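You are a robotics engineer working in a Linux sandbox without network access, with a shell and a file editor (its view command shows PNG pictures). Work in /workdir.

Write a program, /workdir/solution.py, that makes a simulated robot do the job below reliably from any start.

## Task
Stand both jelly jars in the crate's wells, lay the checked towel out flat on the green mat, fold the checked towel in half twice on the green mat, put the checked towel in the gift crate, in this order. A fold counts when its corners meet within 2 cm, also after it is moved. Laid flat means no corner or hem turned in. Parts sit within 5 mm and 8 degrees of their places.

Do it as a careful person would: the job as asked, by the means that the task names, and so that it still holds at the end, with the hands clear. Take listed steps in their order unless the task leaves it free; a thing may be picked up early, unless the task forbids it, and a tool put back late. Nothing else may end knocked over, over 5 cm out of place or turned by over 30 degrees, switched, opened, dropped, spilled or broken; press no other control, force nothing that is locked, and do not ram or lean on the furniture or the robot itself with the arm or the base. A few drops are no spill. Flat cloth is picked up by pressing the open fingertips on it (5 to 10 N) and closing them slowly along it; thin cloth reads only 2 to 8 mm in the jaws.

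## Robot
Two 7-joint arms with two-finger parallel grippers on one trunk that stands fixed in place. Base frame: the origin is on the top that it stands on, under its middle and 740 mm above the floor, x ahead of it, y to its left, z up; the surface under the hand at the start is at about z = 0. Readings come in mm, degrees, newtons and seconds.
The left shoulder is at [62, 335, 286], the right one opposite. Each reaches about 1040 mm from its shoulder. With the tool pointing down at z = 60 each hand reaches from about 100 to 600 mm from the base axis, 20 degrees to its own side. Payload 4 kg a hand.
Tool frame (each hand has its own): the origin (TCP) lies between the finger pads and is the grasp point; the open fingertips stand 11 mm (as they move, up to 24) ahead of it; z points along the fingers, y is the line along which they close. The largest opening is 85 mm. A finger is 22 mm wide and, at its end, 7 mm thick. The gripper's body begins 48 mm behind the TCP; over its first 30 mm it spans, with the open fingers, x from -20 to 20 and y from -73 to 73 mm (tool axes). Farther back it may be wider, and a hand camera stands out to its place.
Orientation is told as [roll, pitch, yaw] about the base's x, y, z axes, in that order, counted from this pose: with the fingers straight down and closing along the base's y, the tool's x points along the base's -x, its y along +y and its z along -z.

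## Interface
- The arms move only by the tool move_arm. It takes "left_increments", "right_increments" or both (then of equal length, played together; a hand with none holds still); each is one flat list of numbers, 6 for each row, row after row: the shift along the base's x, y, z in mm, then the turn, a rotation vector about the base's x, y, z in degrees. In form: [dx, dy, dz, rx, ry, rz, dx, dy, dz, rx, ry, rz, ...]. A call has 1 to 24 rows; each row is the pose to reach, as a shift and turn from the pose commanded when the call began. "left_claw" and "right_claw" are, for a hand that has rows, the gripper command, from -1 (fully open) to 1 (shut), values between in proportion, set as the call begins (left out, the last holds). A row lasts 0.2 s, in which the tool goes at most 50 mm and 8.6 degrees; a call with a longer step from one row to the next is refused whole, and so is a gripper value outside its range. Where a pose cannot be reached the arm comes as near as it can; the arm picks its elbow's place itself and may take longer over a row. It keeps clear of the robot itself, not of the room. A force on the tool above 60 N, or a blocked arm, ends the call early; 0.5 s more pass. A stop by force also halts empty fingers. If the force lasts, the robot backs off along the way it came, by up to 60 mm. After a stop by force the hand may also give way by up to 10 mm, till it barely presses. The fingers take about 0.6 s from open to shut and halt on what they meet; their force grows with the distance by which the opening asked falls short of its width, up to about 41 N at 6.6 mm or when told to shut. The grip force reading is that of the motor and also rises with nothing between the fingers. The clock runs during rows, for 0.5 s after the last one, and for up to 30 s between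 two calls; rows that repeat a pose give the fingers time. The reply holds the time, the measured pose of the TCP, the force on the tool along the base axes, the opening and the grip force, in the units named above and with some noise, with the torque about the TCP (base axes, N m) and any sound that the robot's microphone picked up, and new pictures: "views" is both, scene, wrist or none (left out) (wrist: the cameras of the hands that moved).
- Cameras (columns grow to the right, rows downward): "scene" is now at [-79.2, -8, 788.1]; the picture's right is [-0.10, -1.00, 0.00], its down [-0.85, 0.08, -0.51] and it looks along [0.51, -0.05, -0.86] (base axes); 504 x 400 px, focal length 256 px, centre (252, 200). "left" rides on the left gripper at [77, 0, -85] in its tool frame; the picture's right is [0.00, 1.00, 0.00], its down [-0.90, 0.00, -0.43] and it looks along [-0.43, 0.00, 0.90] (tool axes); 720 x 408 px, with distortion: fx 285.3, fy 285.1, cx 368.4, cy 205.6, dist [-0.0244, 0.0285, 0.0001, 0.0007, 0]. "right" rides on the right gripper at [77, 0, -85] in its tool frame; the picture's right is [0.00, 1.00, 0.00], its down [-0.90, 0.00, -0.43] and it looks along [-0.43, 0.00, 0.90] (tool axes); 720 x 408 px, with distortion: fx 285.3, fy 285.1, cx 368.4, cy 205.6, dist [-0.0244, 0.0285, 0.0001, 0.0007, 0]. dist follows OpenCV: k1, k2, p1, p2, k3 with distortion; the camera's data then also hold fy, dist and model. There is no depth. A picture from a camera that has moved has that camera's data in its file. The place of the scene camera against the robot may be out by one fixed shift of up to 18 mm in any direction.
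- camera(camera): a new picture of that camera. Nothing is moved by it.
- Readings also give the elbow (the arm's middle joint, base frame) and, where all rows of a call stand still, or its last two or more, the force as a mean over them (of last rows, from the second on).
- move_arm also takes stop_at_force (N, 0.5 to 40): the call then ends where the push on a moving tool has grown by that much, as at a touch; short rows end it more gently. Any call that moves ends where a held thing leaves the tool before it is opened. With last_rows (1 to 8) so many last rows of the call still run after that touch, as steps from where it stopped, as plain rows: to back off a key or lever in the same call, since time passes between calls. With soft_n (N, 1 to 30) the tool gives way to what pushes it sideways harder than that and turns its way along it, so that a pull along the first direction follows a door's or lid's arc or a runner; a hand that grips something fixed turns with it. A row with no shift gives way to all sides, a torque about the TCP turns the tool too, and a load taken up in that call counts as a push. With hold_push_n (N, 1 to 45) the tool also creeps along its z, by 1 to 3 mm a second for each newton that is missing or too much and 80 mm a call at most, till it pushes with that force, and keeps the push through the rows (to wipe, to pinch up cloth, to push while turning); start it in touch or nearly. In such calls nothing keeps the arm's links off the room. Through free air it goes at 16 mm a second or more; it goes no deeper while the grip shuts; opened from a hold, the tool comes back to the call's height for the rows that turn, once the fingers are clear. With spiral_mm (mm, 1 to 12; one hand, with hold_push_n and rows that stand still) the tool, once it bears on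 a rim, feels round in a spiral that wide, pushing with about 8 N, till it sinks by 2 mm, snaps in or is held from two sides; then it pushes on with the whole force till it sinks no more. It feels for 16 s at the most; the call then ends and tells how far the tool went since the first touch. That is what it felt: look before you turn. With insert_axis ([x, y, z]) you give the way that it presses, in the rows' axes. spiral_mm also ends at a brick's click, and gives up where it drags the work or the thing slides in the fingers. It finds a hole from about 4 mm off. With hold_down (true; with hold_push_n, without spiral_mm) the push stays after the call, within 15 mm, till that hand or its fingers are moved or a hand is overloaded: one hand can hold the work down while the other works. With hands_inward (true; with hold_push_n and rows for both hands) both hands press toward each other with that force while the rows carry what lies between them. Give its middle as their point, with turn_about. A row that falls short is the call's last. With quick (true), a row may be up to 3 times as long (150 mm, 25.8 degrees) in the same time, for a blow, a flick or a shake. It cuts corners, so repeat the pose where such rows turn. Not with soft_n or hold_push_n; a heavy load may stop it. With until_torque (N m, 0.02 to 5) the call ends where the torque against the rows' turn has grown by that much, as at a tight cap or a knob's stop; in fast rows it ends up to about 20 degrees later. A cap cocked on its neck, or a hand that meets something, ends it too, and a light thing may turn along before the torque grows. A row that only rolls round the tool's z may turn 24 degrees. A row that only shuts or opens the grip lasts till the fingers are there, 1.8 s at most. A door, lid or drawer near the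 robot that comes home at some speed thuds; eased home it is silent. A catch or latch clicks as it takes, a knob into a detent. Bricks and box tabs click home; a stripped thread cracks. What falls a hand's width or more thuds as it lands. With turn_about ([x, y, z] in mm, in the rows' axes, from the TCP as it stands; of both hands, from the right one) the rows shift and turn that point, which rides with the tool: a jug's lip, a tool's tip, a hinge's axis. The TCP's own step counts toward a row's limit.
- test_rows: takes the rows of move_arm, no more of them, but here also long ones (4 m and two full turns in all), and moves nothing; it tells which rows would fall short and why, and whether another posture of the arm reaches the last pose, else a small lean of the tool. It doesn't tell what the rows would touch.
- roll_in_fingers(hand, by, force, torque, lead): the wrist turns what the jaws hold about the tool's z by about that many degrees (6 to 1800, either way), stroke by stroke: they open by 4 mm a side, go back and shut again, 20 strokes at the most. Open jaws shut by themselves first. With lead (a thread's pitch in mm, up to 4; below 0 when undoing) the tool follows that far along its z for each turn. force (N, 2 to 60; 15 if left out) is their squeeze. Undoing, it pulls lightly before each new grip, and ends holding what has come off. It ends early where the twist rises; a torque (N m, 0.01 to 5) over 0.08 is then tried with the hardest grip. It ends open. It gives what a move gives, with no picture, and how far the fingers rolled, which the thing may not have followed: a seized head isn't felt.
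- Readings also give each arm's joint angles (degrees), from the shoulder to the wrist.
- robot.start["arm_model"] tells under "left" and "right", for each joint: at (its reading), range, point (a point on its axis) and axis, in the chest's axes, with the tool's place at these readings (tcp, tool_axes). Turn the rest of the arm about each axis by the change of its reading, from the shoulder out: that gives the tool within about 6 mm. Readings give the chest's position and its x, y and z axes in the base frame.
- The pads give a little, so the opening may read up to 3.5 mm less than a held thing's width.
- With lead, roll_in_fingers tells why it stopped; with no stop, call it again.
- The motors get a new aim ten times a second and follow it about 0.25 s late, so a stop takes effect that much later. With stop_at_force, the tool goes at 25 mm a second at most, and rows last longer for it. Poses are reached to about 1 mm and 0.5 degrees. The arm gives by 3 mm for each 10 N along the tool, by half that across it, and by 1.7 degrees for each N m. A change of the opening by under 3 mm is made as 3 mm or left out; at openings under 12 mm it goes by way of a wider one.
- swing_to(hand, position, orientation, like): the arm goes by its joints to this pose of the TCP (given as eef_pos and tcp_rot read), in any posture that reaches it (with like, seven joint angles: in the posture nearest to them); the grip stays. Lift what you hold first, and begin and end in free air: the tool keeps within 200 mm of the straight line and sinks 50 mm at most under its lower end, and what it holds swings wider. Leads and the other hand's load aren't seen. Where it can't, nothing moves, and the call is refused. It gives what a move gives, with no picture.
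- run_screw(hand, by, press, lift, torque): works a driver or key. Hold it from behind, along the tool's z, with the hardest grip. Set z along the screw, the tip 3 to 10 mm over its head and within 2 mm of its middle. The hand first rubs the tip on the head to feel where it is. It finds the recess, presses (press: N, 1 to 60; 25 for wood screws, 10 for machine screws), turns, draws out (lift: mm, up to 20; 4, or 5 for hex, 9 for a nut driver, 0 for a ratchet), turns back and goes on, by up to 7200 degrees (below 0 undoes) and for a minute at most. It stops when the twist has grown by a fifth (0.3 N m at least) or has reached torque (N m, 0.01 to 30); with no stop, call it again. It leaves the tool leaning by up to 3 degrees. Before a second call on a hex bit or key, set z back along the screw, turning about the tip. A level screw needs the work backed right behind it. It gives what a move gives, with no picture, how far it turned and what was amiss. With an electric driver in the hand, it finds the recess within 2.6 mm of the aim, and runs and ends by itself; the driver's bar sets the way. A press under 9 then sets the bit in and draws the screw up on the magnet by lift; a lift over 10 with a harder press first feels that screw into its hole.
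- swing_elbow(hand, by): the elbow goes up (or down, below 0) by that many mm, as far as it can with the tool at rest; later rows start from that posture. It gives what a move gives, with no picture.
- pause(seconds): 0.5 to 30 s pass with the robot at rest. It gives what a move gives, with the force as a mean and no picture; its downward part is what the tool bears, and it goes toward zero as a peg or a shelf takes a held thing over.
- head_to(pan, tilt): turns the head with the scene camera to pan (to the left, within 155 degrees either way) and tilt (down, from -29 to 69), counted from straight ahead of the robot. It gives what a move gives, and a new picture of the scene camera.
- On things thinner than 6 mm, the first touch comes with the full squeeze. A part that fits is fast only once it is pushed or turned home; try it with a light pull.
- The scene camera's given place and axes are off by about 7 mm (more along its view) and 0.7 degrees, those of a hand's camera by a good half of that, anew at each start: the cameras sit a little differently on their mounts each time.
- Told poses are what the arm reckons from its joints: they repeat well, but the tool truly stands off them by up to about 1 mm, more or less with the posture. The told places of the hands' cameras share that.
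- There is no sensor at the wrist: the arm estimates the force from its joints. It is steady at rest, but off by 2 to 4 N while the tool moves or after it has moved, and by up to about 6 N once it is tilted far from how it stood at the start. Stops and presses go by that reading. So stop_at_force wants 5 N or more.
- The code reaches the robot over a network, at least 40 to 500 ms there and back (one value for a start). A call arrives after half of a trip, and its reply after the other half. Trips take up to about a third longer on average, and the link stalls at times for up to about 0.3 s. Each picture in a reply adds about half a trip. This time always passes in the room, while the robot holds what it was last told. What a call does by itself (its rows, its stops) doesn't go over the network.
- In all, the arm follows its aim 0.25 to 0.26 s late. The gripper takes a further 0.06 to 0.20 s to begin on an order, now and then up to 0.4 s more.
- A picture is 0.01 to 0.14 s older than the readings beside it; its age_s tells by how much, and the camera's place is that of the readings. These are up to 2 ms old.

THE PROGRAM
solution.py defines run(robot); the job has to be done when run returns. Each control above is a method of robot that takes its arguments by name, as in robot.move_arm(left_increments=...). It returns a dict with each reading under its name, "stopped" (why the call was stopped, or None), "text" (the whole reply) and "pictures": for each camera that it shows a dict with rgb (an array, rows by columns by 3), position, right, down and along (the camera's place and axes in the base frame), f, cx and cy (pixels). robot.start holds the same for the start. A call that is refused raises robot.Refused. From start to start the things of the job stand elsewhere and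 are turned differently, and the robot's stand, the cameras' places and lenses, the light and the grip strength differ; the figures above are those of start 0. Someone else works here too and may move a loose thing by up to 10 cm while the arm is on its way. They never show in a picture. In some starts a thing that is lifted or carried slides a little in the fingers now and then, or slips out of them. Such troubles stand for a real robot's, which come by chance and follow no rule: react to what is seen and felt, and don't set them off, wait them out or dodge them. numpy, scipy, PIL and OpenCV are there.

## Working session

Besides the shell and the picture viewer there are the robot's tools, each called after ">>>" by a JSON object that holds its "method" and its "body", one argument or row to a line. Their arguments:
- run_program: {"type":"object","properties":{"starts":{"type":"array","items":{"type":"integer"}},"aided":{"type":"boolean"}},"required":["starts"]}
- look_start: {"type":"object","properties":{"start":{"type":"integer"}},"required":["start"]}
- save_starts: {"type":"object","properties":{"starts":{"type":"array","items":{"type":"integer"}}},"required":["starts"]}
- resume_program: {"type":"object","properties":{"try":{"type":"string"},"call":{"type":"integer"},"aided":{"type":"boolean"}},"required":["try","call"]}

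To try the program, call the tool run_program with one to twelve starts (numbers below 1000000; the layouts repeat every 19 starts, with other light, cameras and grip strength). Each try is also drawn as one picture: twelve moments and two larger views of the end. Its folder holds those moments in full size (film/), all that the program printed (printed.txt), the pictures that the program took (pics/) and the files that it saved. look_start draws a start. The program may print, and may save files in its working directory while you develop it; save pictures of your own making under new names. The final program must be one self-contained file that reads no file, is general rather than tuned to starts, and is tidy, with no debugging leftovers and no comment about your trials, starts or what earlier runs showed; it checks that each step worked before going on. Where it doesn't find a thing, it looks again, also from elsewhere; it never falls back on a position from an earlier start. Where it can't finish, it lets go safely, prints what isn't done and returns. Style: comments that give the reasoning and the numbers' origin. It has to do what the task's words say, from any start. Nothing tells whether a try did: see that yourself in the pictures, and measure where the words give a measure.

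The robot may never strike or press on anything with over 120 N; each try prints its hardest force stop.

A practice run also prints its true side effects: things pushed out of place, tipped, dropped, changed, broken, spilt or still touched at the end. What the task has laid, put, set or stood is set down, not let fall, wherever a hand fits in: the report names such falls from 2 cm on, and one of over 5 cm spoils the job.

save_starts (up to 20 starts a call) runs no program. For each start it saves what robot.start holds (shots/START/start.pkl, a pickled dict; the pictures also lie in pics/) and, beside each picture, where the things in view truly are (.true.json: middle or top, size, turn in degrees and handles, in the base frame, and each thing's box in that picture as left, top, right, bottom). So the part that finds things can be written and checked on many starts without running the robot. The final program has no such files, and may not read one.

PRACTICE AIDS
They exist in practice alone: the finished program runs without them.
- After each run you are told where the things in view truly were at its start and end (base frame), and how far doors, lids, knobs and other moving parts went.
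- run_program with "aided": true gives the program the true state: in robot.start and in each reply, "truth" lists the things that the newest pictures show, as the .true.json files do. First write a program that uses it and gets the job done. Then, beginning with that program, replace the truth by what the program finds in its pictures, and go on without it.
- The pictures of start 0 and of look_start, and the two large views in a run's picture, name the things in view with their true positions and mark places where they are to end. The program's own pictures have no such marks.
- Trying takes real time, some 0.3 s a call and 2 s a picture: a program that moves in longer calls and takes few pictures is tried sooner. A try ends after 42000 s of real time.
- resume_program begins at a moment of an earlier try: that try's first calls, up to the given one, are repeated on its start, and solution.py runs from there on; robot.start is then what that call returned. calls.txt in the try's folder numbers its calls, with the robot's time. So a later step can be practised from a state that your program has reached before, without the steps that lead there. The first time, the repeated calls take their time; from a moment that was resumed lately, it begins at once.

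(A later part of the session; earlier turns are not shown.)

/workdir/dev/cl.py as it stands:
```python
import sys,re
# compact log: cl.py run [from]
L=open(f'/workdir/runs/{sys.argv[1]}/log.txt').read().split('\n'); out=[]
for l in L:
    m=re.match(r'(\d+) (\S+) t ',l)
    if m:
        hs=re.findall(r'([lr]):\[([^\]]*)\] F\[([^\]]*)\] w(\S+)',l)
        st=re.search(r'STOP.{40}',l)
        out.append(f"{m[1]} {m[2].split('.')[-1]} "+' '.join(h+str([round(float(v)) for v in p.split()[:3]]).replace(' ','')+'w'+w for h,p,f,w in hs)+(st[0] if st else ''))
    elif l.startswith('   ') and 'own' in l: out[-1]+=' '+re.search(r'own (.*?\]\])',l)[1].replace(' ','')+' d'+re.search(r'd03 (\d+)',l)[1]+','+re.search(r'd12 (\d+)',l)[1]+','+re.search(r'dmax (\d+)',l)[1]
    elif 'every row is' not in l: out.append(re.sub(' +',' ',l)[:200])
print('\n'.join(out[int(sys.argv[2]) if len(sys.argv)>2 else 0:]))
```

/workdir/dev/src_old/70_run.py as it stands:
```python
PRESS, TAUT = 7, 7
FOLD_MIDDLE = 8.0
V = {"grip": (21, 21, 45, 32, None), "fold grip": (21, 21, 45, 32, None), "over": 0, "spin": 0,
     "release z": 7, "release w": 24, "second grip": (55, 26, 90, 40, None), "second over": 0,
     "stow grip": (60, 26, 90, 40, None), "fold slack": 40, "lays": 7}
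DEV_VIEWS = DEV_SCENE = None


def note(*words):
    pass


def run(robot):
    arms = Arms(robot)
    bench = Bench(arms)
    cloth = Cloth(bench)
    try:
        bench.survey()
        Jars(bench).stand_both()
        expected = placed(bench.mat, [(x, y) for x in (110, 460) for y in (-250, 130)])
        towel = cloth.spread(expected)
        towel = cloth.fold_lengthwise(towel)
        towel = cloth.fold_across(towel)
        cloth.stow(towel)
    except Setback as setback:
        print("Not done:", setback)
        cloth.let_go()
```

```bash
cd /workdir; python3 dev/cl.py 026_start5 14 | cut -c1-200 | head -90
```

```text
16 look l[420,201,260]w85.2 r[262,-125,229]w84.8
TOWEL 16 area 0.50 open 0.5 top 18.0 own [[210, 24, 16], [209, -264, 3], [213, -274, 3], [215, 19, 10]] d03 9 d12 11 d01 288 d23 293 dmax 298
NOTE quad [[206.0, -275.0], [426.0, -274.0], [424.0, 24.0], [207.0, 31.0]] sides [220.1 297.2 216.6 305.8] lacking [9.1 0.8 1. 2.1] area 1.008
NOTE axis [ 205.6 -117.7 -1.6] points {'right': array([187.1, 100.4]), 'left': array([ 22.5, 100.9])}
18 straddle l[231,8,70]w52.5 r[396,4,69]w52.0
19 straddle l[232,9,10]w52.5 r[396,3,9]w52.0
20 straddle l[233,9,0]w53.2 r[396,3,1]w52.0 [[211,24,17],[209,-264,3],[213,-274,3],[215,19,11]] d9,11,298
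21 straddle l[232,6,3]w41.5 r[396,0,3]w41.2 [[214,21,21],[207,-259,4],[213,-274,3],[215,19,11]] d10,16,296
22 straddle l[231,-4,4]w26.8 r[396,-4,4]w28.0 [[216,2,24],[207,-259,3],[213,-274,3],[217,6,13]] d12,16,280
23 straddle l[232,-10,4]w15.5 r[396,-16,4]w15.2 [[217,-17,21],[207,-259,3],[213,-274,3],[223,-10,15]] d11,16,264
24 straddle l[232,-19,4]w7.2 r[395,-25,4]w4.5 [[217,-21,21],[207,-259,3],[213,-274,3],[222,-19,17]] d7,16,256
25 straddle l[230,-20,24]w1.5 r[395,-29,23]w4.8 [[214,-18,41],[207,-259,3],[213,-274,3],[217,-20,25]] d16,16,259
26 fold_second l[228,-117,91]w1.5 r[393,-120,91]w4.5 [[212,-116,107],[207,-259,4],[213,-274,3],[215,-117,92]] d15,16,189
27 fold_second l[227,-216,20]w1.5 r[390,-220,17]w4.5 [[211,-215,36],[207,-259,4],[213,-274,3],[214,-216,21]] d15,16,68
28 release l[225,-221,15]w35.5 r[390,-227,15]w36.5 [[215,-238,43],[207,-259,4],[213,-274,3],[218,-228,24]] d22,16,54
29 release l[224,-282,140]w35.5 r[388,-287,140]w36.5 [[211,-258,8],[207,-259,3],[213,-274,3],[216,-232,10]] d27,16,43
31 look l[420,200,260]w85.2 r[263,-199,228]w85.2
TOWEL 31 area 0.26 open 0.27 top 28.0 own [[211, -258, 8], [207, -259, 3], [213, -274, 3], [216, -232, 10]] d03 27 d12 16 d01 6 d23 43 dmax 43
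NOTE quad [[207.0, -274.0], [424.0, -274.0], [425.0, -127.0], [207.0, -109.0]] sides [217.3 146.5 218.7 165.2] lacking [7.7 2.9 3.6 3.9] area 1.034
33 straddle l[230,-132,70]w48.5 r[398,-145,69]w48.0
34 straddle l[230,-131,11]w48.5 r[398,-147,11]w48.0
35 straddle l[230,-133,3]w48.8 r[398,-146,2]w48.8 [[211,-258,8],[207,-259,3],[213,-274,3],[216,-234,10]] d25,16,41
36 straddle l[231,-134,4]w36.8 r[398,-146,4]w37.2 [[210,-258,8],[207,-259,3],[213,-274,3],[216,-230,10]] d29,16,45
37 straddle l[230,-143,6]w25.5 r[398,-157,5]w25.2 [[209,-259,8],[206,-260,3],[212,-275,3],[216,-232,10]] d28,16,44
38 straddle l[228,-150,6]w15.5 r[397,-164,5]w15.5 [[204,-263,9],[203,-264,3],[208,-276,3],[212,-235,10]] d29,13,42
39 straddle l[228,-156,6]w12.8 r[396,-172,5]w12.5 [[202,-270,9],[200,-270,3],[205,-282,3],[211,-240,10]] d31,13,43
40 straddle l[227,-156,24]w12.0 r[395,-175,24]w4.8 [[214,-276,9],[199,-271,3],[204,-283,3],[216,-244,9]] d32,13,41
41 shake_down l[262,-162,141]w12.0 r[431,-161,140]w4.5 [[304,-215,3],[266,-199,3],[243,-156,3],[263,-188,54]] d71,49,85
42 shake_down l[263,-8,13]w12.0 r[432,-9,18]w5.2 [[333,-187,3],[295,-189,3],[255,-151,3],[258,-98,16]] d117,55,117
43 release l[262,0,14]w36.0 r[431,1,14]w36.0 [[333,-186,3],[295,-188,3],[255,-150,3],[260,-100,11]] d113,55,113
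44 release l[262,0,141]w36.0 r[431,0,140]w36.0 [[333,-186,3],[295,-188,3],[255,-150,3],[260,-99,11]] d114,55,114
46 look l[420,200,259]w85.2 r[292,-52,228]w85.2
48 look l[420,200,260]w85.2 r[386,-205,210]w85.2
TOWEL 48 area 0.31 open 0.33 top 31.0 own [[333, -186, 3], [295, -188, 3], [255, -150, 3], [260, -99, 11]] d03 114 d12 55 d01 38 d23 52 dmax 114
NOTE quad [[257.0, -203.0], [481.0, -133.0], [461.0, 32.0], [243.0, 14.0]] sides [234.2 165.5 219.6 217.8] lacking [40.9 5.8 11.4 3.4] area 1.254
50 straddle l[439,9,71]w48.5 r[269,-3,70]w48.0
51 straddle l[437,11,10]w48.5 r[270,-3,11]w48.0
52 straddle l[438,10,3]w48.8 r[269,-2,1]w49.2 [[333,-186,3],[295,-188,3],[255,-150,3],[260,-98,12]] d115,55,115
53 straddle l[439,9,4]w38.8 r[269,-3,4]w38.5 [[333,-185,3],[295,-188,3],[255,-150,3],[261,-97,10]] d114,55,114
54 straddle l[440,0,6]w25.2 r[271,-16,5]w25.2 [[332,-185,3],[295,-188,3],[255,-150,3],[262,-99,10]] d111,55,111
55 straddle l[439,-10,5]w14.0 r[270,-21,5]w13.5 [[332,-186,3],[295,-188,3],[256,-151,3],[264,-99,19]] d112,54,112
56 straddle l[439,-14,5]w10.0 r[270,-31,5]w3.2 [[332,-189,3],[295,-191,3],[256,-154,3],[266,-100,24]] d113,54,113
57 straddle l[438,-15,24]w3.5 r[271,-34,24]w2.8 [[337,-190,3],[295,-191,3],[256,-154,3],[268,-107,14]] d108,54,108
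58 stow l[357,110,180]w3.5 r[188,111,180]w2.8 [[331,35,3],[294,18,3],[178,75,21],[191,104,95]] d181,130,181
59 stow l[356,238,22]w3.5 r[187,236,21]w2.8 [[329,94,59],[295,81,71],[177,87,6],[184,162,8]] d168,135,168
60 release l[357,245,20]w36.5 r[186,244,21]w35.5 [[330,95,58],[295,81,70],[178,88,6],[186,162,8]] d167,134,167
61 release l[356,245,141]w36.5 r[187,244,140]w35.5 [[330,94,58],[295,81,69],[178,88,6],[186,162,8]] d167,133,167
62 look l[320,205,215]w85.2 r[419,-380,260]w85.2 [[330,94,58],[295,81,69],[178,88,6],[186,162,8]] d167,133,167
TOWEL 62 area 0.53 open 0.33 top 69.0 own [[330, 94, 58], [295, 81, 69], [178, 88, 6], [186, 162, 8]] d03 167 d12 133 d01 39 d23 74 dmax 167
NOTE quad [[119.0, 69.0], [491.0, 70.0], [491.0, 299.0], [117.0, 296.0]] sides [372.1 229.2 373.4 227.1] lacking [63.3 4.6 32. 3.3] area 2.117
```

```bash
cd /workdir && ls && wc -l src/* && cat src/65_fold.py && cat src/70_run.py && cat dev/s5.py dev/build.sh
```

```text
__pycache__
dev
pics
runs
shots
solution.py
src
start0
view
   51 src/00_head.py
  246 src/10_view.py
    2 src/15_kinds.py
  213 src/20_towel.py
  165 src/30_arms.py
  120 src/40_bench.py
  151 src/50_jars.py
  272 src/60_cloth.py
  172 src/65_fold.py
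   28 src/70_run.py
 1420 total
# ---------------------------------------------------------------- folding and stowing

def carried(poses, middle, turn, z):
    """The hands' poses, moved to a new middle and turned as one rigid pair."""
    start, pivot = middle_of(poses), np.r_[0, 0, turn]
    return {hand: hand_pose(middle + placed(pivot, pose[:2] - start), z, pose[3] + turn, placed(pivot, pose[4:]))
            for hand, pose in poses.items()}


def middle_of(poses):
    return np.mean([pose[:2] for pose in poses.values()], 0)


def joined(*stations):
    """Paths through stations, each of which gives a pose or a path for each hand."""
    return {hand: [pose for station in stations for pose in np.reshape(station[hand], (-1, 6))]
            for hand in stations[0]}


def swung(poses, middle, turn, z):
    """Stations that take a pair of hands level to a new middle while it turns."""
    start = middle_of(poses)
    return [carried(poses, start + part * (middle - start), part * turn, z) for part in np.linspace(0, 1, 5)]


class EdgeGrip:
    """Both hands astride one edge of the folded towel. A pinch from above takes the
    top layer alone; a finger that comes along the mat from outside pushes up all layers."""

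    def __init__(self, towel, corners, depth, thickness, insets=(26, 26)):
        (first, a), (second, b) = corners.items()
        along = unit(b - a)
        self.inward, self.depth, self.thickness = left_of(along), depth, thickness
        self.opening = depth + V["outside"]
        self.points = {first: towel.inside_edge(a + insets[0] * along, self.inward, depth),
                       second: towel.inside_edge(b - insets[1] * along, self.inward, depth)}

    def poses(self, closed, z=0):
        """The poses with the fingers closed by this share. The inner finger stays where it is,
        on the cloth, and the hand tilts to keep the outer one lower by the cloth's thickness."""
        width = self.opening * (1 - closed)
        tilt = min(np.degrees(self.thickness / (width + 7)), 1.8 * self.thickness)
        return {hand: hand_pose(point - width / 2 * self.inward, z,
                                wrapped(bearing(self.inward) - 90, 180 * SIDE[hand]), -tilt * self.inward)
                for hand, point in self.points.items()}

    def held(self):
        return {hand: hand_pose(pose[:2], 0, pose[3]) for hand, pose in self.poses(1).items()}


class Folder:
    def __init__(self, cloth):
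        self.cloth, self.bench, self.arms = cloth, cloth.bench, cloth.arms

    def check_reach(self, poses, *stations):
        if not self.arms.can_follow(joined(self.arms.over(poses), *stations)):
            raise Setback("the arms cannot follow the fold")

    def follow(self, stations, step):
        self.arms.move(joined(*stations), step=step, views=DEV_VIEWS)
        if not self.cloth.holds(HANDS):
            raise Setback("the towel slipped from the fingers")

    def release(self, way, sweep):
        arms = self.arms
        arms.move({hand: [shifted(arms.pose(hand), 8 * way)] for hand in HANDS}, dict.fromkeys(HANDS, 36), rest=1, views=DEV_VIEWS)
        now = {hand: shifted(arms.pose(hand), sweep * way) for hand in HANDS}
        arms.move({hand: [pose, shifted(pose, z=TRAVEL)] for hand, pose in now.items()}, step=22, views=DEV_VIEWS)

    def laying(self, poses, goal, way, turn, drop):
        run = 1.3 * drop
        up = swung(poses, goal - run * way, turn, drop + 22)
        down = [carried(poses, goal - back * way, turn, z) for back, z in ((0.66 * run, 0.76 * drop), (22, 34), (0, 14))]
        return up, down

    def straddle(self, grip):
        arms = self.arms
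        arms.move(arms.over(grip.poses(0, 70)), dict.fromkeys(HANDS, grip.opening))
        arms.move(joined(grip.poses(0, 8 + grip.thickness / 2)), step=35)
        arms.move(dict.fromkeys(HANDS, []), rest=3, hold_push_n=V["edge press"], views=DEV_VIEWS)
        for closed in (0.22, 0.45, 0.7, 1):
            arms.move({hand: [shifted(pose, z=arms.pose(hand)[2])] for hand, pose in grip.poses(closed).items()},
                      dict.fromkeys(HANDS, grip.opening * (1 - closed)), rest=1 + 2 * (closed == 1),
                      hold_push_n=V["edge press"], views=DEV_VIEWS)
        self.follow([{hand: shifted(arms.pose(hand), z=28) for hand in HANDS}], 15)

    def look(self, middle, size, z):
        mat = self.bench.mat
        towel = self.bench.look_at_towel(placed(mat, middle + (np.add(size, 40) / 2) * [(-1, -1), (1, -1), (1, 1), (-1, 1)]), z)
        note("towel", towel)
        self.cloth.misfit(towel, size)
        return towel

    def fold_first(self, towel):
        arms, mat = self.arms, self.bench.mat
        if abs(arms.reading["right_joint angles"][0]) > 110: arms.tidy("right")
        near_right, far_right, far_left, near_left = towel.quad()
        points = {"left": towel.halfway(near_left, near_right, 25), "right": towel.halfway(far_right, far_left, 25)}
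        out = bearing(points["right"] - points["left"])
        poses = {hand: level_pose(hand, points[hand], 0, out + 180 * SIDE[hand]) for hand in HANDS}
        up, down = self.laying(poses, placed(mat, ONCE + (TOWEL_LONG / 4 - 20, 0)), heading(mat[2]), mat[2] - 90 - out, TOWEL_LONG / 2 - 25)
        self.check_reach(poses, *up, *down)
        arms.move(arms.over({hand: shifted(pose, z=60) for hand, pose in poses.items()}), dict.fromkeys(HANDS, 51))
        arms.move({hand: [touching(pose, 6)] for hand, pose in poses.items()}, step=35)
        arms.move(dict.fromkeys(HANDS, []), rest=3, hold_push_n=PRESS)
        arms.move(dict.fromkeys(HANDS, []), dict.fromkeys(HANDS, 0), rest=4, hold_push_n=PRESS)
        self.follow([{hand: shifted(arms.pose(hand), z=28) for hand in HANDS}], 15)
        self.follow(up, 30)
        self.follow(down, 24)
        self.release(heading(mat[2]), 0)
        return self.look(ONCE, (TOWEL_LONG / 2, TOWEL_SHORT), 5.0)

    def fold_second(self, towel):
        near_right, far_right, far_left, near_left = towel.quad()
        grip = EdgeGrip(towel, {"right": far_left, "left": near_left}, V["depth2"], V["thick2"], (27, 25))
        hem, crease = towel.halfway(near_left, near_right, 0), towel.halfway(far_right, far_left, 0)
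        axis = np.r_[hem, bearing(crease - hem)]
        start = grip.held()
        note("axis", axis, "points", {h: local_to(axis, p[:2]) for h, p in start.items()})
        radius = TOWEL_SHORT / 2 - grip.depth
        def at(part, z):
            return {hand: shifted(pose, part * (placed(axis, local_to(axis, pose[:2]) * (1, -1) + (0, V["short2"])) - pose[:2]), z)
                    for hand, pose in start.items()}
        rise = [at(0.04, 35), at(0.22, 0.7 * radius), at(0.5, 0.9 * radius)]
        fall = [at(0.78, 0.7 * radius), at(0.97, 36), at(1, V["end z2"])]
        self.check_reach(grip.poses(0), *rise, *fall)
        self.straddle(grip)
        self.follow(rise, 22)
        self.follow(fall, 20)
        self.release(grip.inward, V["sweep2"])
        return self.look(ONCE - (0, TOWEL_SHORT / 4), (TOWEL_LONG / 2, TOWEL_SHORT / 2), 8.0)

    def by_crease(self, towel, far_hand):
        _, _, far_left, near_left = towel.quad()
        near_hand, = set(HANDS) - {far_hand}
        return EdgeGrip(towel, {far_hand: far_left, near_hand: near_left}, V["depth3"], V["thick3"], (25, 25))

    def shake_down(self, towel):
        mat = self.bench.mat
        grip = self.by_crease(towel, "right")
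        poses, way = grip.held(), left_of(heading(mat[2]))
        up, down = self.laying(poses, placed(mat, TWICE + (0, TOWEL_SHORT / 4 - V["hold3"])), way, wrapped(mat[2] - 90 - bearing(grip.inward)), TOWEL_SHORT / 2 - V["hold3"])
        up[0] = carried(poses, middle_of(poses) + 25 * grip.inward, 0, 75)
        self.check_reach(grip.poses(0), *up, *down)
        self.straddle(grip)
        self.follow(up, 25)
        self.follow(down, 20)
        self.release(way, 0)
        return self.look(TWICE, (TOWEL_LONG / 2, TOWEL_SHORT / 2), 8.0)

    def stow(self, towel):
        arms, bench = self.arms, self.bench
        grip = self.by_crease(towel, "left")
        poses, drop = grip.held(), TOWEL_SHORT / 2 - V["hold3"]
        turn = wrapped(bench.crate[2] - 90 - bearing(grip.inward))
        def at(y, z): return carried(poses, placed(bench.crate, BAY_MIDDLE + (0, y)), turn, z)
        end = TOWEL_SHORT / 4 - V["hold3"] + 8
        up = [carried(poses, middle_of(poses) + 25 * grip.inward, 0, 75), carried(poses, middle_of(poses) + 50 * grip.inward, 0, drop + 30), at(-170, drop + 62), at(-75, drop + 62)]
        down = [at(-75, drop + 22), at(end - 0.8 * drop, 0.8 * drop + 5), at(end - 20, 42), at(end, 20)]
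        self.check_reach(grip.poses(0), *up, *down)
        self.straddle(grip)
        self.follow(up, 25)
        self.follow(down, 20)
        self.release(left_of(heading(bench.crate[2])), 0)
        view = bench.look({"left": camera_pose(bench.crate[:2] + (60, 20), 340, 180, 15), "right": bench.parked("right")})["left"]
        towel = Towel(view, bench.crate[:2], 10.0)
        note("towel", towel)
        self.cloth.misfit(towel, (TOWEL_LONG / 2, TOWEL_SHORT / 2))


ONCE, TWICE = np.array([32.0, 95]), np.array([62.0, 168])

PRESS, TAUT = 7, 7
FOLD_MIDDLE = 8.0
V = {"grip": (21, 21, 45, 32, None), "lays": 7, "outside": 4, "edge press": 10, "depth2": 48, "thick2": 3.3, "short2": 5, "end z2": 16, "sweep2": 60,
     "depth3": 44, "thick3": 5.5, "hold3": 30}
DEV_VIEWS = DEV_SCENE = None


def note(*words):
    pass


def run(robot):
    arms = Arms(robot)
    bench = Bench(arms)
    cloth = Cloth(bench)
    try:
        bench.survey()
        Jars(bench).stand_both()
        expected = placed(bench.mat, [(x, y) for x in (110, 460) for y in (-250, 130)])
        towel = cloth.spread(expected)
        folder = Folder(cloth)
        towel = folder.fold_first(towel)
        towel = folder.fold_second(towel)
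        towel = folder.shake_down(towel)
        folder.stow(towel)
    except Setback as setback:
        print("Not done:", setback)
        cloth.let_go()
def common():
    global DEV_VIEWS, DEV_SCENE
    DEV_VIEWS, DEV_SCENE = "wrist", "both"
    resumed([285, -219.8, .1], [306, 185, .1], [2.3, 2.8, 5.6, .3, .2, .4], [-.3, -.5, 4.7, -.1, -.5, .5])
    spread = Cloth.spread
    Cloth.spread = lambda self, expected: spread(self, placed(self.bench.mat, [(x, y) for x in (-140, 200) for y in (-250, 260)]))
def setup(k):
    common()
#!/bin/bash
# build.sh [setup file]: with a setup file, a development build
cd /workdir
if [ -n "$1" ]; then cat src/*.py dev/draw.py dev/hook.py $1 > solution.py; else cat src/*.py > solution.py; fi
python3 -m py_compile solution.py && wc -l solution.py
```

```bash
cd /workdir && ls runs/026_start5 | head -120 && python3 dev/cl.py 026 | tail -120
```

```text
calls.txt
film
film.png
log.txt
p002_look_left.json
p002_look_left.png
p002_look_right.json
p002_look_right.png
p010_fold_first_left.json
p010_fold_first_left.png
p010_fold_first_right.json
p010_fold_first_right.png
p011_fold_first_left.json
p011_fold_first_left.png
p011_fold_first_right.json
p011_fold_first_right.png
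p012_fold_first_left.json
p012_fold_first_left.png
p012_fold_first_right.json
p012_fold_first_right.png
p013_release_left.json
p013_release_left.png
p013_release_right.json
p013_release_right.png
p014_release_left.json
p014_release_left.png
p014_release_right.json
p014_release_right.png
p016_look_left.json
p016_look_left.png
p016_look_right.json
p016_look_right.png
p020_straddle_left.json
p020_straddle_left.png
p020_straddle_right.json
p020_straddle_right.png
p021_straddle_left.json
p021_straddle_left.png
p021_straddle_right.json
p021_straddle_right.png
p022_straddle_left.json
p022_straddle_left.png
p022_straddle_right.json
p022_straddle_right.png
p023_straddle_left.json
p023_straddle_left.png
p023_straddle_right.json
p023_straddle_right.png
p024_straddle_left.json
p024_straddle_left.png
p024_straddle_right.json
p024_straddle_right.png
p025_straddle_left.json
p025_straddle_left.png
p025_straddle_right.json
p025_straddle_right.png
p026_fold_second_left.json
p026_fold_second_left.png
p026_fold_second_right.json
p026_fold_second_right.png
p027_fold_second_left.json
p027_fold_second_left.png
p027_fold_second_right.json
p027_fold_second_right.png
p028_release_left.json
p028_release_left.png
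p028_release_right.json
p028_release_right.png
p029_release_left.json
p029_release_left.png
p029_release_right.json
p029_release_right.png
p031_look_left.json
p031_look_left.png
p031_look_right.json
p031_look_right.png
p035_straddle_left.json
p035_straddle_left.png
p035_straddle_right.json
p035_straddle_right.png
p036_straddle_left.json
p036_straddle_left.png
p036_straddle_right.json
p036_straddle_right.png
p037_straddle_left.json
p037_straddle_left.png
p037_straddle_right.json
p037_straddle_right.png
p038_straddle_left.json
p038_straddle_left.png
p038_straddle_right.json
p038_straddle_right.png
p039_straddle_left.json
p039_straddle_left.png
p039_straddle_right.json
p039_straddle_right.png
p040_straddle_left.json
p040_straddle_left.png
p040_straddle_right.json
p040_straddle_right.png
p041_shake_down_left.json
p041_shake_down_left.png
p041_shake_down_right.json
p041_shake_down_right.png
p042_shake_down_left.json
p042_shake_down_left.png
p042_shake_down_right.json
p042_shake_down_right.png
p043_release_left.json
p043_release_left.png
p043_release_right.json
p043_release_right.png
p044_release_left.json
p044_release_left.png
p044_release_right.json
p044_release_right.png
p046_look_left.json
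p046_look_left.png
p046_look_right.json
p046_look_right.pngTraceback (most recent call last):
  File "/workdir/dev/cl.py", line 3, in <module>
    L=open(f'/workdir/runs/{sys.argv[1]}/log.txt').read().split('\n'); out=[]
      ~~~~^^^^^^^^^^^^^^^^^^^^^^^^^^^^^^^^^^^^^^^^
FileNotFoundError: [Errno 2] No such file or directory: '/workdir/runs/026/log.txt'
```

```bash
cd /workdir && cat src/00_head.py src/10_view.py src/15_kinds.py
```

```text
"""Stand two jars in the crate's wells, spread the towel on the mat, fold it twice
and lay it in the crate. Lengths are in mm, angles in degrees, all in the base frame."""

import itertools

import cv2
import numpy as np
from scipy import ndimage
from scipy.optimize import least_squares
from scipy.spatial.transform import Rotation


class Box:
    """A kind of rectangular thing: its size, and the mix in which it stands out
    from the grey table by at least twice `contrast`."""

    def __init__(self, size, height, mix, contrast):
        self.size, self.height, self.mix, self.contrast = np.array(size), height, mix, contrast


WORK_AREA = ((0, -750), (800, 600))
FINGER_SHADOWS = [np.array([
    (232, 242), (278, 242), (278, 305), (232, 400), (505, 400), (452, 305), (452, 242), (498, 242),
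    (545, 305), (600, 322), (720, 385), (720, 408), (0, 408), (0, 385), (130, 322), (185, 305)])]
LABEL_RADIUS, LID_RADIUS = 21.0, 25.5

PERIOD = 36.0

HEM_PHASE = 13.7
TOWEL_LONG, TOWEL_SHORT = 436.0, 297.0

HANDS = ("left", "right")
SIDE = {"left": 1, "right": -1}
FINGERS_DOWN = np.diag([-1.0, 1, -1])
FINGER = 23.0
WRIST = 310.0
CAMERA = np.array([77.0, 0, -85])
CAMERA_TILT = 25.5
NEAREST, FARTHEST = 272.0, 700.0
OPEN = 85.0
TRAVEL = 140.0

JAR_RADIUS, JAR_HEIGHT, JAR_GRASP = 28.0, 82.0, 41.0
CRATE_FLOOR = 5.0
WELLS = np.array([(136.5, -67), (136.5, 67)])
BAY_MIDDLE, BAY_SIZE = np.array([-34.0, 0]), np.array([267.0, 196])


class Setback(Exception):
    """A step did not come off; the message says what was seen or felt."""

# ---------------------------------------------------------------- pictures

def unit(v):
    v = np.asarray(v, float)
    return v / (np.linalg.norm(v, axis=-1, keepdims=True) + 1e-12)


def heading(degrees):
    return np.array([np.cos(np.radians(degrees)), np.sin(np.radians(degrees))])


def bearing(v):
    return np.degrees(np.arctan2(v[1], v[0]))


def left_of(v):
    return np.asarray(v)[..., ::-1] * [-1, 1]


def dist(a, b):
    return np.linalg.norm(np.subtract(a, b), axis=-1)


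def at_height(xy, z):
    xy = np.asarray(xy, float)
    return np.concatenate([xy, np.broadcast_to(z, xy.shape[:-1])[..., None]], -1)


def placed(pose, local):
    """Table points from points in the frame of a thing at pose (x, y, turn)."""
    along = heading(pose[2])
    return pose[:2] + np.asarray(local, float) @ [along, left_of(along)]


def local_to(pose, xy):
    along = heading(pose[2])
    return (np.asarray(xy, float) - pose[:2]) @ np.array([along, left_of(along)]).T


def wrapped(degrees, middle=0):
    return (degrees - middle + 180) % 360 - 180 + middle


def disc(radius):
    return cv2.getStructuringElement(cv2.MORPH_ELLIPSE, (2 * int(radius) + 1,) * 2)


def blur(image, sigma):
    return cv2.GaussianBlur(np.asarray(image, np.float32), (0, 0), sigma)


class View:
    """A picture and its camera. Colours are compared as logarithms of channel
    ratios, which shadows and exposure leave alone."""

    def __init__(self, picture, camera, mount=np.zeros(6)):
        self.camera = camera
        self.told_place = np.array(picture["position"], float)
        self.told_axes = np.array([picture[k] for k in ("right", "down", "along")], float)
        self.focal = np.array([picture["f"], picture.get("fy", picture["f"])])
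        self.centre = np.array([picture["cx"], picture["cy"]])
        self.lens = list(picture.get("dist", [0.0] * 5))
        self.rgb = np.asarray(picture["rgb"], np.float32)
        self.clear = np.ones(self.rgb.shape[:2], np.float32)
        if camera != "scene":
            for finger in FINGER_SHADOWS:
                cv2.fillPoly(self.clear, [finger], 0.0)
        self.set_mount(mount)

    def set_mount(self, mount):
        """Correct the told pose by a shift (mm) and turn (degrees) in camera axes."""
        self.place = self.told_place + mount[:3] @ self.told_axes
        self.axes = Rotation.from_rotvec(mount[3:], degrees=True).as_matrix() @ self.told_axes

    def pixels(self, points):
        ray = (points - self.place) @ self.axes.T
        x, y = np.moveaxis(ray[..., :2] / np.maximum(ray[..., 2:], 1.0), -1, 0)
        k1, k2, p1, p2, k3 = self.lens
        r = np.minimum(x * x + y * y, 4.0)
        radial = 1 + r * (k1 + r * (k2 + r * k3))
        return self.centre + self.focal * np.stack(
            [x * radial + 2 * p1 * x * y + p2 * (r + 2 * x * x),
             y * radial + 2 * p2 * x * y + p1 * (r + 2 * y * y)], -1)

    def sample(self, points):
        """The colours at a 2-D array of base points, and which of them are in sight."""
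        uv = self.pixels(points).astype(np.float32)
        rgb = cv2.remap(self.rgb, uv, None, cv2.INTER_LINEAR, borderMode=cv2.BORDER_REPLICATE)
        return rgb, cv2.remap(self.clear, uv, None, cv2.INTER_LINEAR) > 0.99


def log_ratio(rgb, over, under):
    # The offset keeps the grain of dark pixels from looking like colour.
    return np.log((rgb[..., over] + 6) / (rgb[..., under] + 6))


def share(rgb, mix):
    """A mix of the channels relative to the brightness."""
    return rgb @ np.float32(mix) / (rgb.mean(-1) + 6)


class Plan:
    """A view redrawn as seen from straight above on the plane at height z;
    columns run along x and rows along y."""

    def __init__(self, view, low, high, z, step):
        self.low, self.step = np.array(low, float), step
        xs, ys = (np.arange(a, b, step) for a, b in zip(low, high))
        self.xy = np.stack(np.meshgrid(xs, ys), -1)
        self.rgb, self.seen = view.sample(at_height(self.xy, z))

    def read(self, image, xy):
        index = (np.asarray(xy) - self.low) / self.step
        flat = ndimage.map_coordinates(np.asarray(image, np.float32),
                                       index.reshape(-1, 2).T[::-1], order=1)
        return flat.reshape(index.shape[:-1])

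    def inside(self, pose, size):
        return (np.abs(local_to(pose, self.xy)) < np.asarray(size) / 2).all(-1)


# ---------------------------------------------------------------- mat, crate and jars

def find_box(view, kind):
    """The rough pose of the mat or the crate: a patch of its size and colour
    with another colour all round it. None if there is none in the picture."""
    plan = Plan(view, *WORK_AREA, kind.height / 2, 5.0)
    tone = share(plan.rgb, kind.mix)
    vote = np.where(plan.seen, np.clip(tone / kind.contrast - 1, -1, 1), 0)
    reach = np.arange(-70, 71) * plan.step
    grid = np.stack(np.meshgrid(reach, reach), -1)
    best, pose = 0.8, None
    for turn in range(-45, 46, 5):
        out = np.abs(grid @ np.array([heading(turn), left_of(heading(turn))]).T) - kind.size / 2
        patch, border = out.max(-1) < 0, np.abs(out.max(-1) - 20) < 12
        score = cv2.filter2D(vote, -1, patch / patch.sum() - border / border.sum(),
                             borderType=cv2.BORDER_CONSTANT)
        if score.max() > best:
            best, pose = score.max(), np.r_[plan.xy.reshape(-1, 2)[score.argmax()], turn]
    return pose


def box_outline(kind):
    """Points along a box's upper outer edge in its own frame, and their outward normals."""
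    points, normals = [], []
    for normal in np.array([[1.0, 0], [0, 1], [-1, 0], [0, -1]]):
        half = np.abs(left_of(normal)) @ kind.size / 2 - 12
        run = np.arange(-half, half, 8.0)[:, None]
        points += list(normal * kind.size / 2 + run * left_of(normal))
        normals += [normal] * len(run)
    return np.array(points), np.array(normals)


def find_steps(view, mix, points, outward, z, reach, least):
    """How far along `outward` from each point a mix of the channels drops most
    steeply, and whether it drops there by the share `least` of the brightness."""
    offsets = np.arange(-reach - 4, reach + 4.1, 0.5)
    rgb, seen = view.sample(at_height(points[:, None] + offsets[:, None] * outward[:, None], z))
    level = ndimage.gaussian_filter1d(rgb @ np.float32(mix), 2, axis=1)
    drop = level[:, :-10] - level[:, 10:]
    # The centre of the slope, unlike its peak, stays put in a grainy picture.
    slope = np.maximum(-np.gradient(level, axis=1), 0) ** 2
    slope *= np.abs(np.arange(len(offsets)) - 5 - drop.argmax(1)[:, None]) <= 6
    good = seen.all(1) & (drop.max(1) > least * rgb.mean((1, 2)))
    return slope @ offsets / (slope.sum(1) + 1e-9), good


def fit_boxes(views, boxes, mounts=None):
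    """Refine the poses in `boxes` (kind: pose) on their outlines in the views and,
    if `mounts` is given, the hand cameras' mounting errors with them: seen from
    opposite sides, a mounting error shifts an outline in opposite directions.
    Returns for each box how many points fit to a pixel, in the direction that has fewer."""
    kinds, cameras = list(boxes), list(mounts or {})

    def unpack(x):
        for i, kind in enumerate(kinds):
            boxes[kind] = x[3 * i:3 * i + 3].copy()
        for camera, mount in zip(cameras, x[3 * len(kinds):].reshape(-1, 6)):
            mounts[camera] = mount.copy()
        for view in views:
            if view.camera in cameras:
                view.set_mount(mounts[view.camera])

    def misfits(x):
        unpack(x)
        return [((view.pixels(at_height(placed(boxes[kind], local), z)) - found) * across).sum(-1)
                for view, kind, local, z, found, across in edges]

    def residuals(x):
        # The cameras are told to within about 4 mm and 0.4 degrees.
        prior = x[3 * len(kinds):].reshape(-1, 6) / [3, 3, 5, 0.4, 0.4, 0.4]
        misfit = np.concatenate(misfits(x))
        return np.r_[misfit / (1 + (misfit / slack) ** 2) ** 0.35, prior.ravel()]

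    x = np.concatenate([boxes[k] for k in kinds] + [mounts[c] for c in cameras])
    for reach, slack in ((22, 4.0), (8, 1.0), (4, 0.5)):
        edges = []
        for view, kind in itertools.product(views, kinds):
            (local, normals), z = box_outline(kind), kind.height
            points = placed(boxes[kind], local)
            outward = placed(boxes[kind], normals) - boxes[kind][:2]
            shift, good = find_steps(view, kind.mix, points, outward, z, reach, kind.contrast)
            found = points + shift[:, None] * outward
            uv = view.pixels(at_height(found, z))
            across = left_of(unit(view.pixels(at_height(found + left_of(outward), z)) - uv))
            edges.append((view, kind, local[good], z, uv[good], across[good]))
        if sum(len(edge[2]) for edge in edges) < 20:
            return dict.fromkeys(kinds, 0)
        x = least_squares(residuals, x, x_scale="jac", max_nfev=15).x
    fitting = {kind: np.zeros(2) for kind in kinds}
    for (_, kind, local, *_), misfit in zip(edges, misfits(x)):
        fitting[kind] += (np.abs(local[np.abs(misfit) < 1]) == kind.size / 2).sum(0)
    return {kind: counts.min() for kind, counts in fitting.items()}


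def find_lids(view, low, high, z):
    """The centres of the jar lids at height z: a white label in a gold ring. Glare
    can bleach part of the ring, and there the white ends at the lid's edge instead."""
    plan = Plan(view, low, high, z, 2.0)
    yellow = share(plan.rgb, (0.5, 0.5, -1))
    x, y = np.meshgrid(*[np.arange(-15, 16) * plan.step] * 2)
    radius, sector = np.hypot(x, y), (np.arctan2(y, x) / np.pi * 4) // 1 % 8
    gold = []
    for k in range(8):
        ring = (sector == k) & (radius > LABEL_RADIUS) & (radius < LID_RADIUS)
        label = (sector == k) & (np.abs(radius - LABEL_RADIUS + 6) < 3)
        gold.append(cv2.filter2D(yellow, -1, ring / ring.sum() - label / label.sum()))
    gold = np.sort(gold, 0)
    score = np.minimum(gold, 0.4).mean(0) * (gold[0] > -0.1)
    score *= cv2.erode(plan.seen.astype(np.uint8), disc(13))
    spokes = heading(np.arange(0, 360, 7.5)).T
    nudges = np.stack(np.meshgrid(*[np.arange(-6, 6.1, 0.25)] * 2), -1).reshape(-1, 1, 2)
    lids = []
    for centre in plan.xy[(score > 0.12) & (score == cv2.dilate(score, disc(15)))]:
        for _ in range(2):
            start = centre + (LABEL_RADIUS + 2) * spokes
            shift, good = find_steps(view, (-0.2, 0, 1), start, spokes, z, 5, 0.1)
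            radii = dist(start + shift[:, None] * spokes, centre + nudges)
            off = np.minimum(np.abs(radii - LABEL_RADIUS), np.abs(radii - LID_RADIUS) + 0.2)
            best = (np.minimum(off, 1.5) ** 2 * good).sum(1).argmin()
            centre = centre + nudges[best, 0]
        if (good & (off[best] < 1.2)).mean() > 0.65 and all(dist(centre, c) > 30 for c in lids):
            lids.append(centre)
    return lids


MAT = Box((390.0, 540.0), 2.0, (-0.6, 1, -0.4), 0.1)
CRATE = Box((347.0, 208.0), 40.0, (1, 0, -1), 0.3)
```

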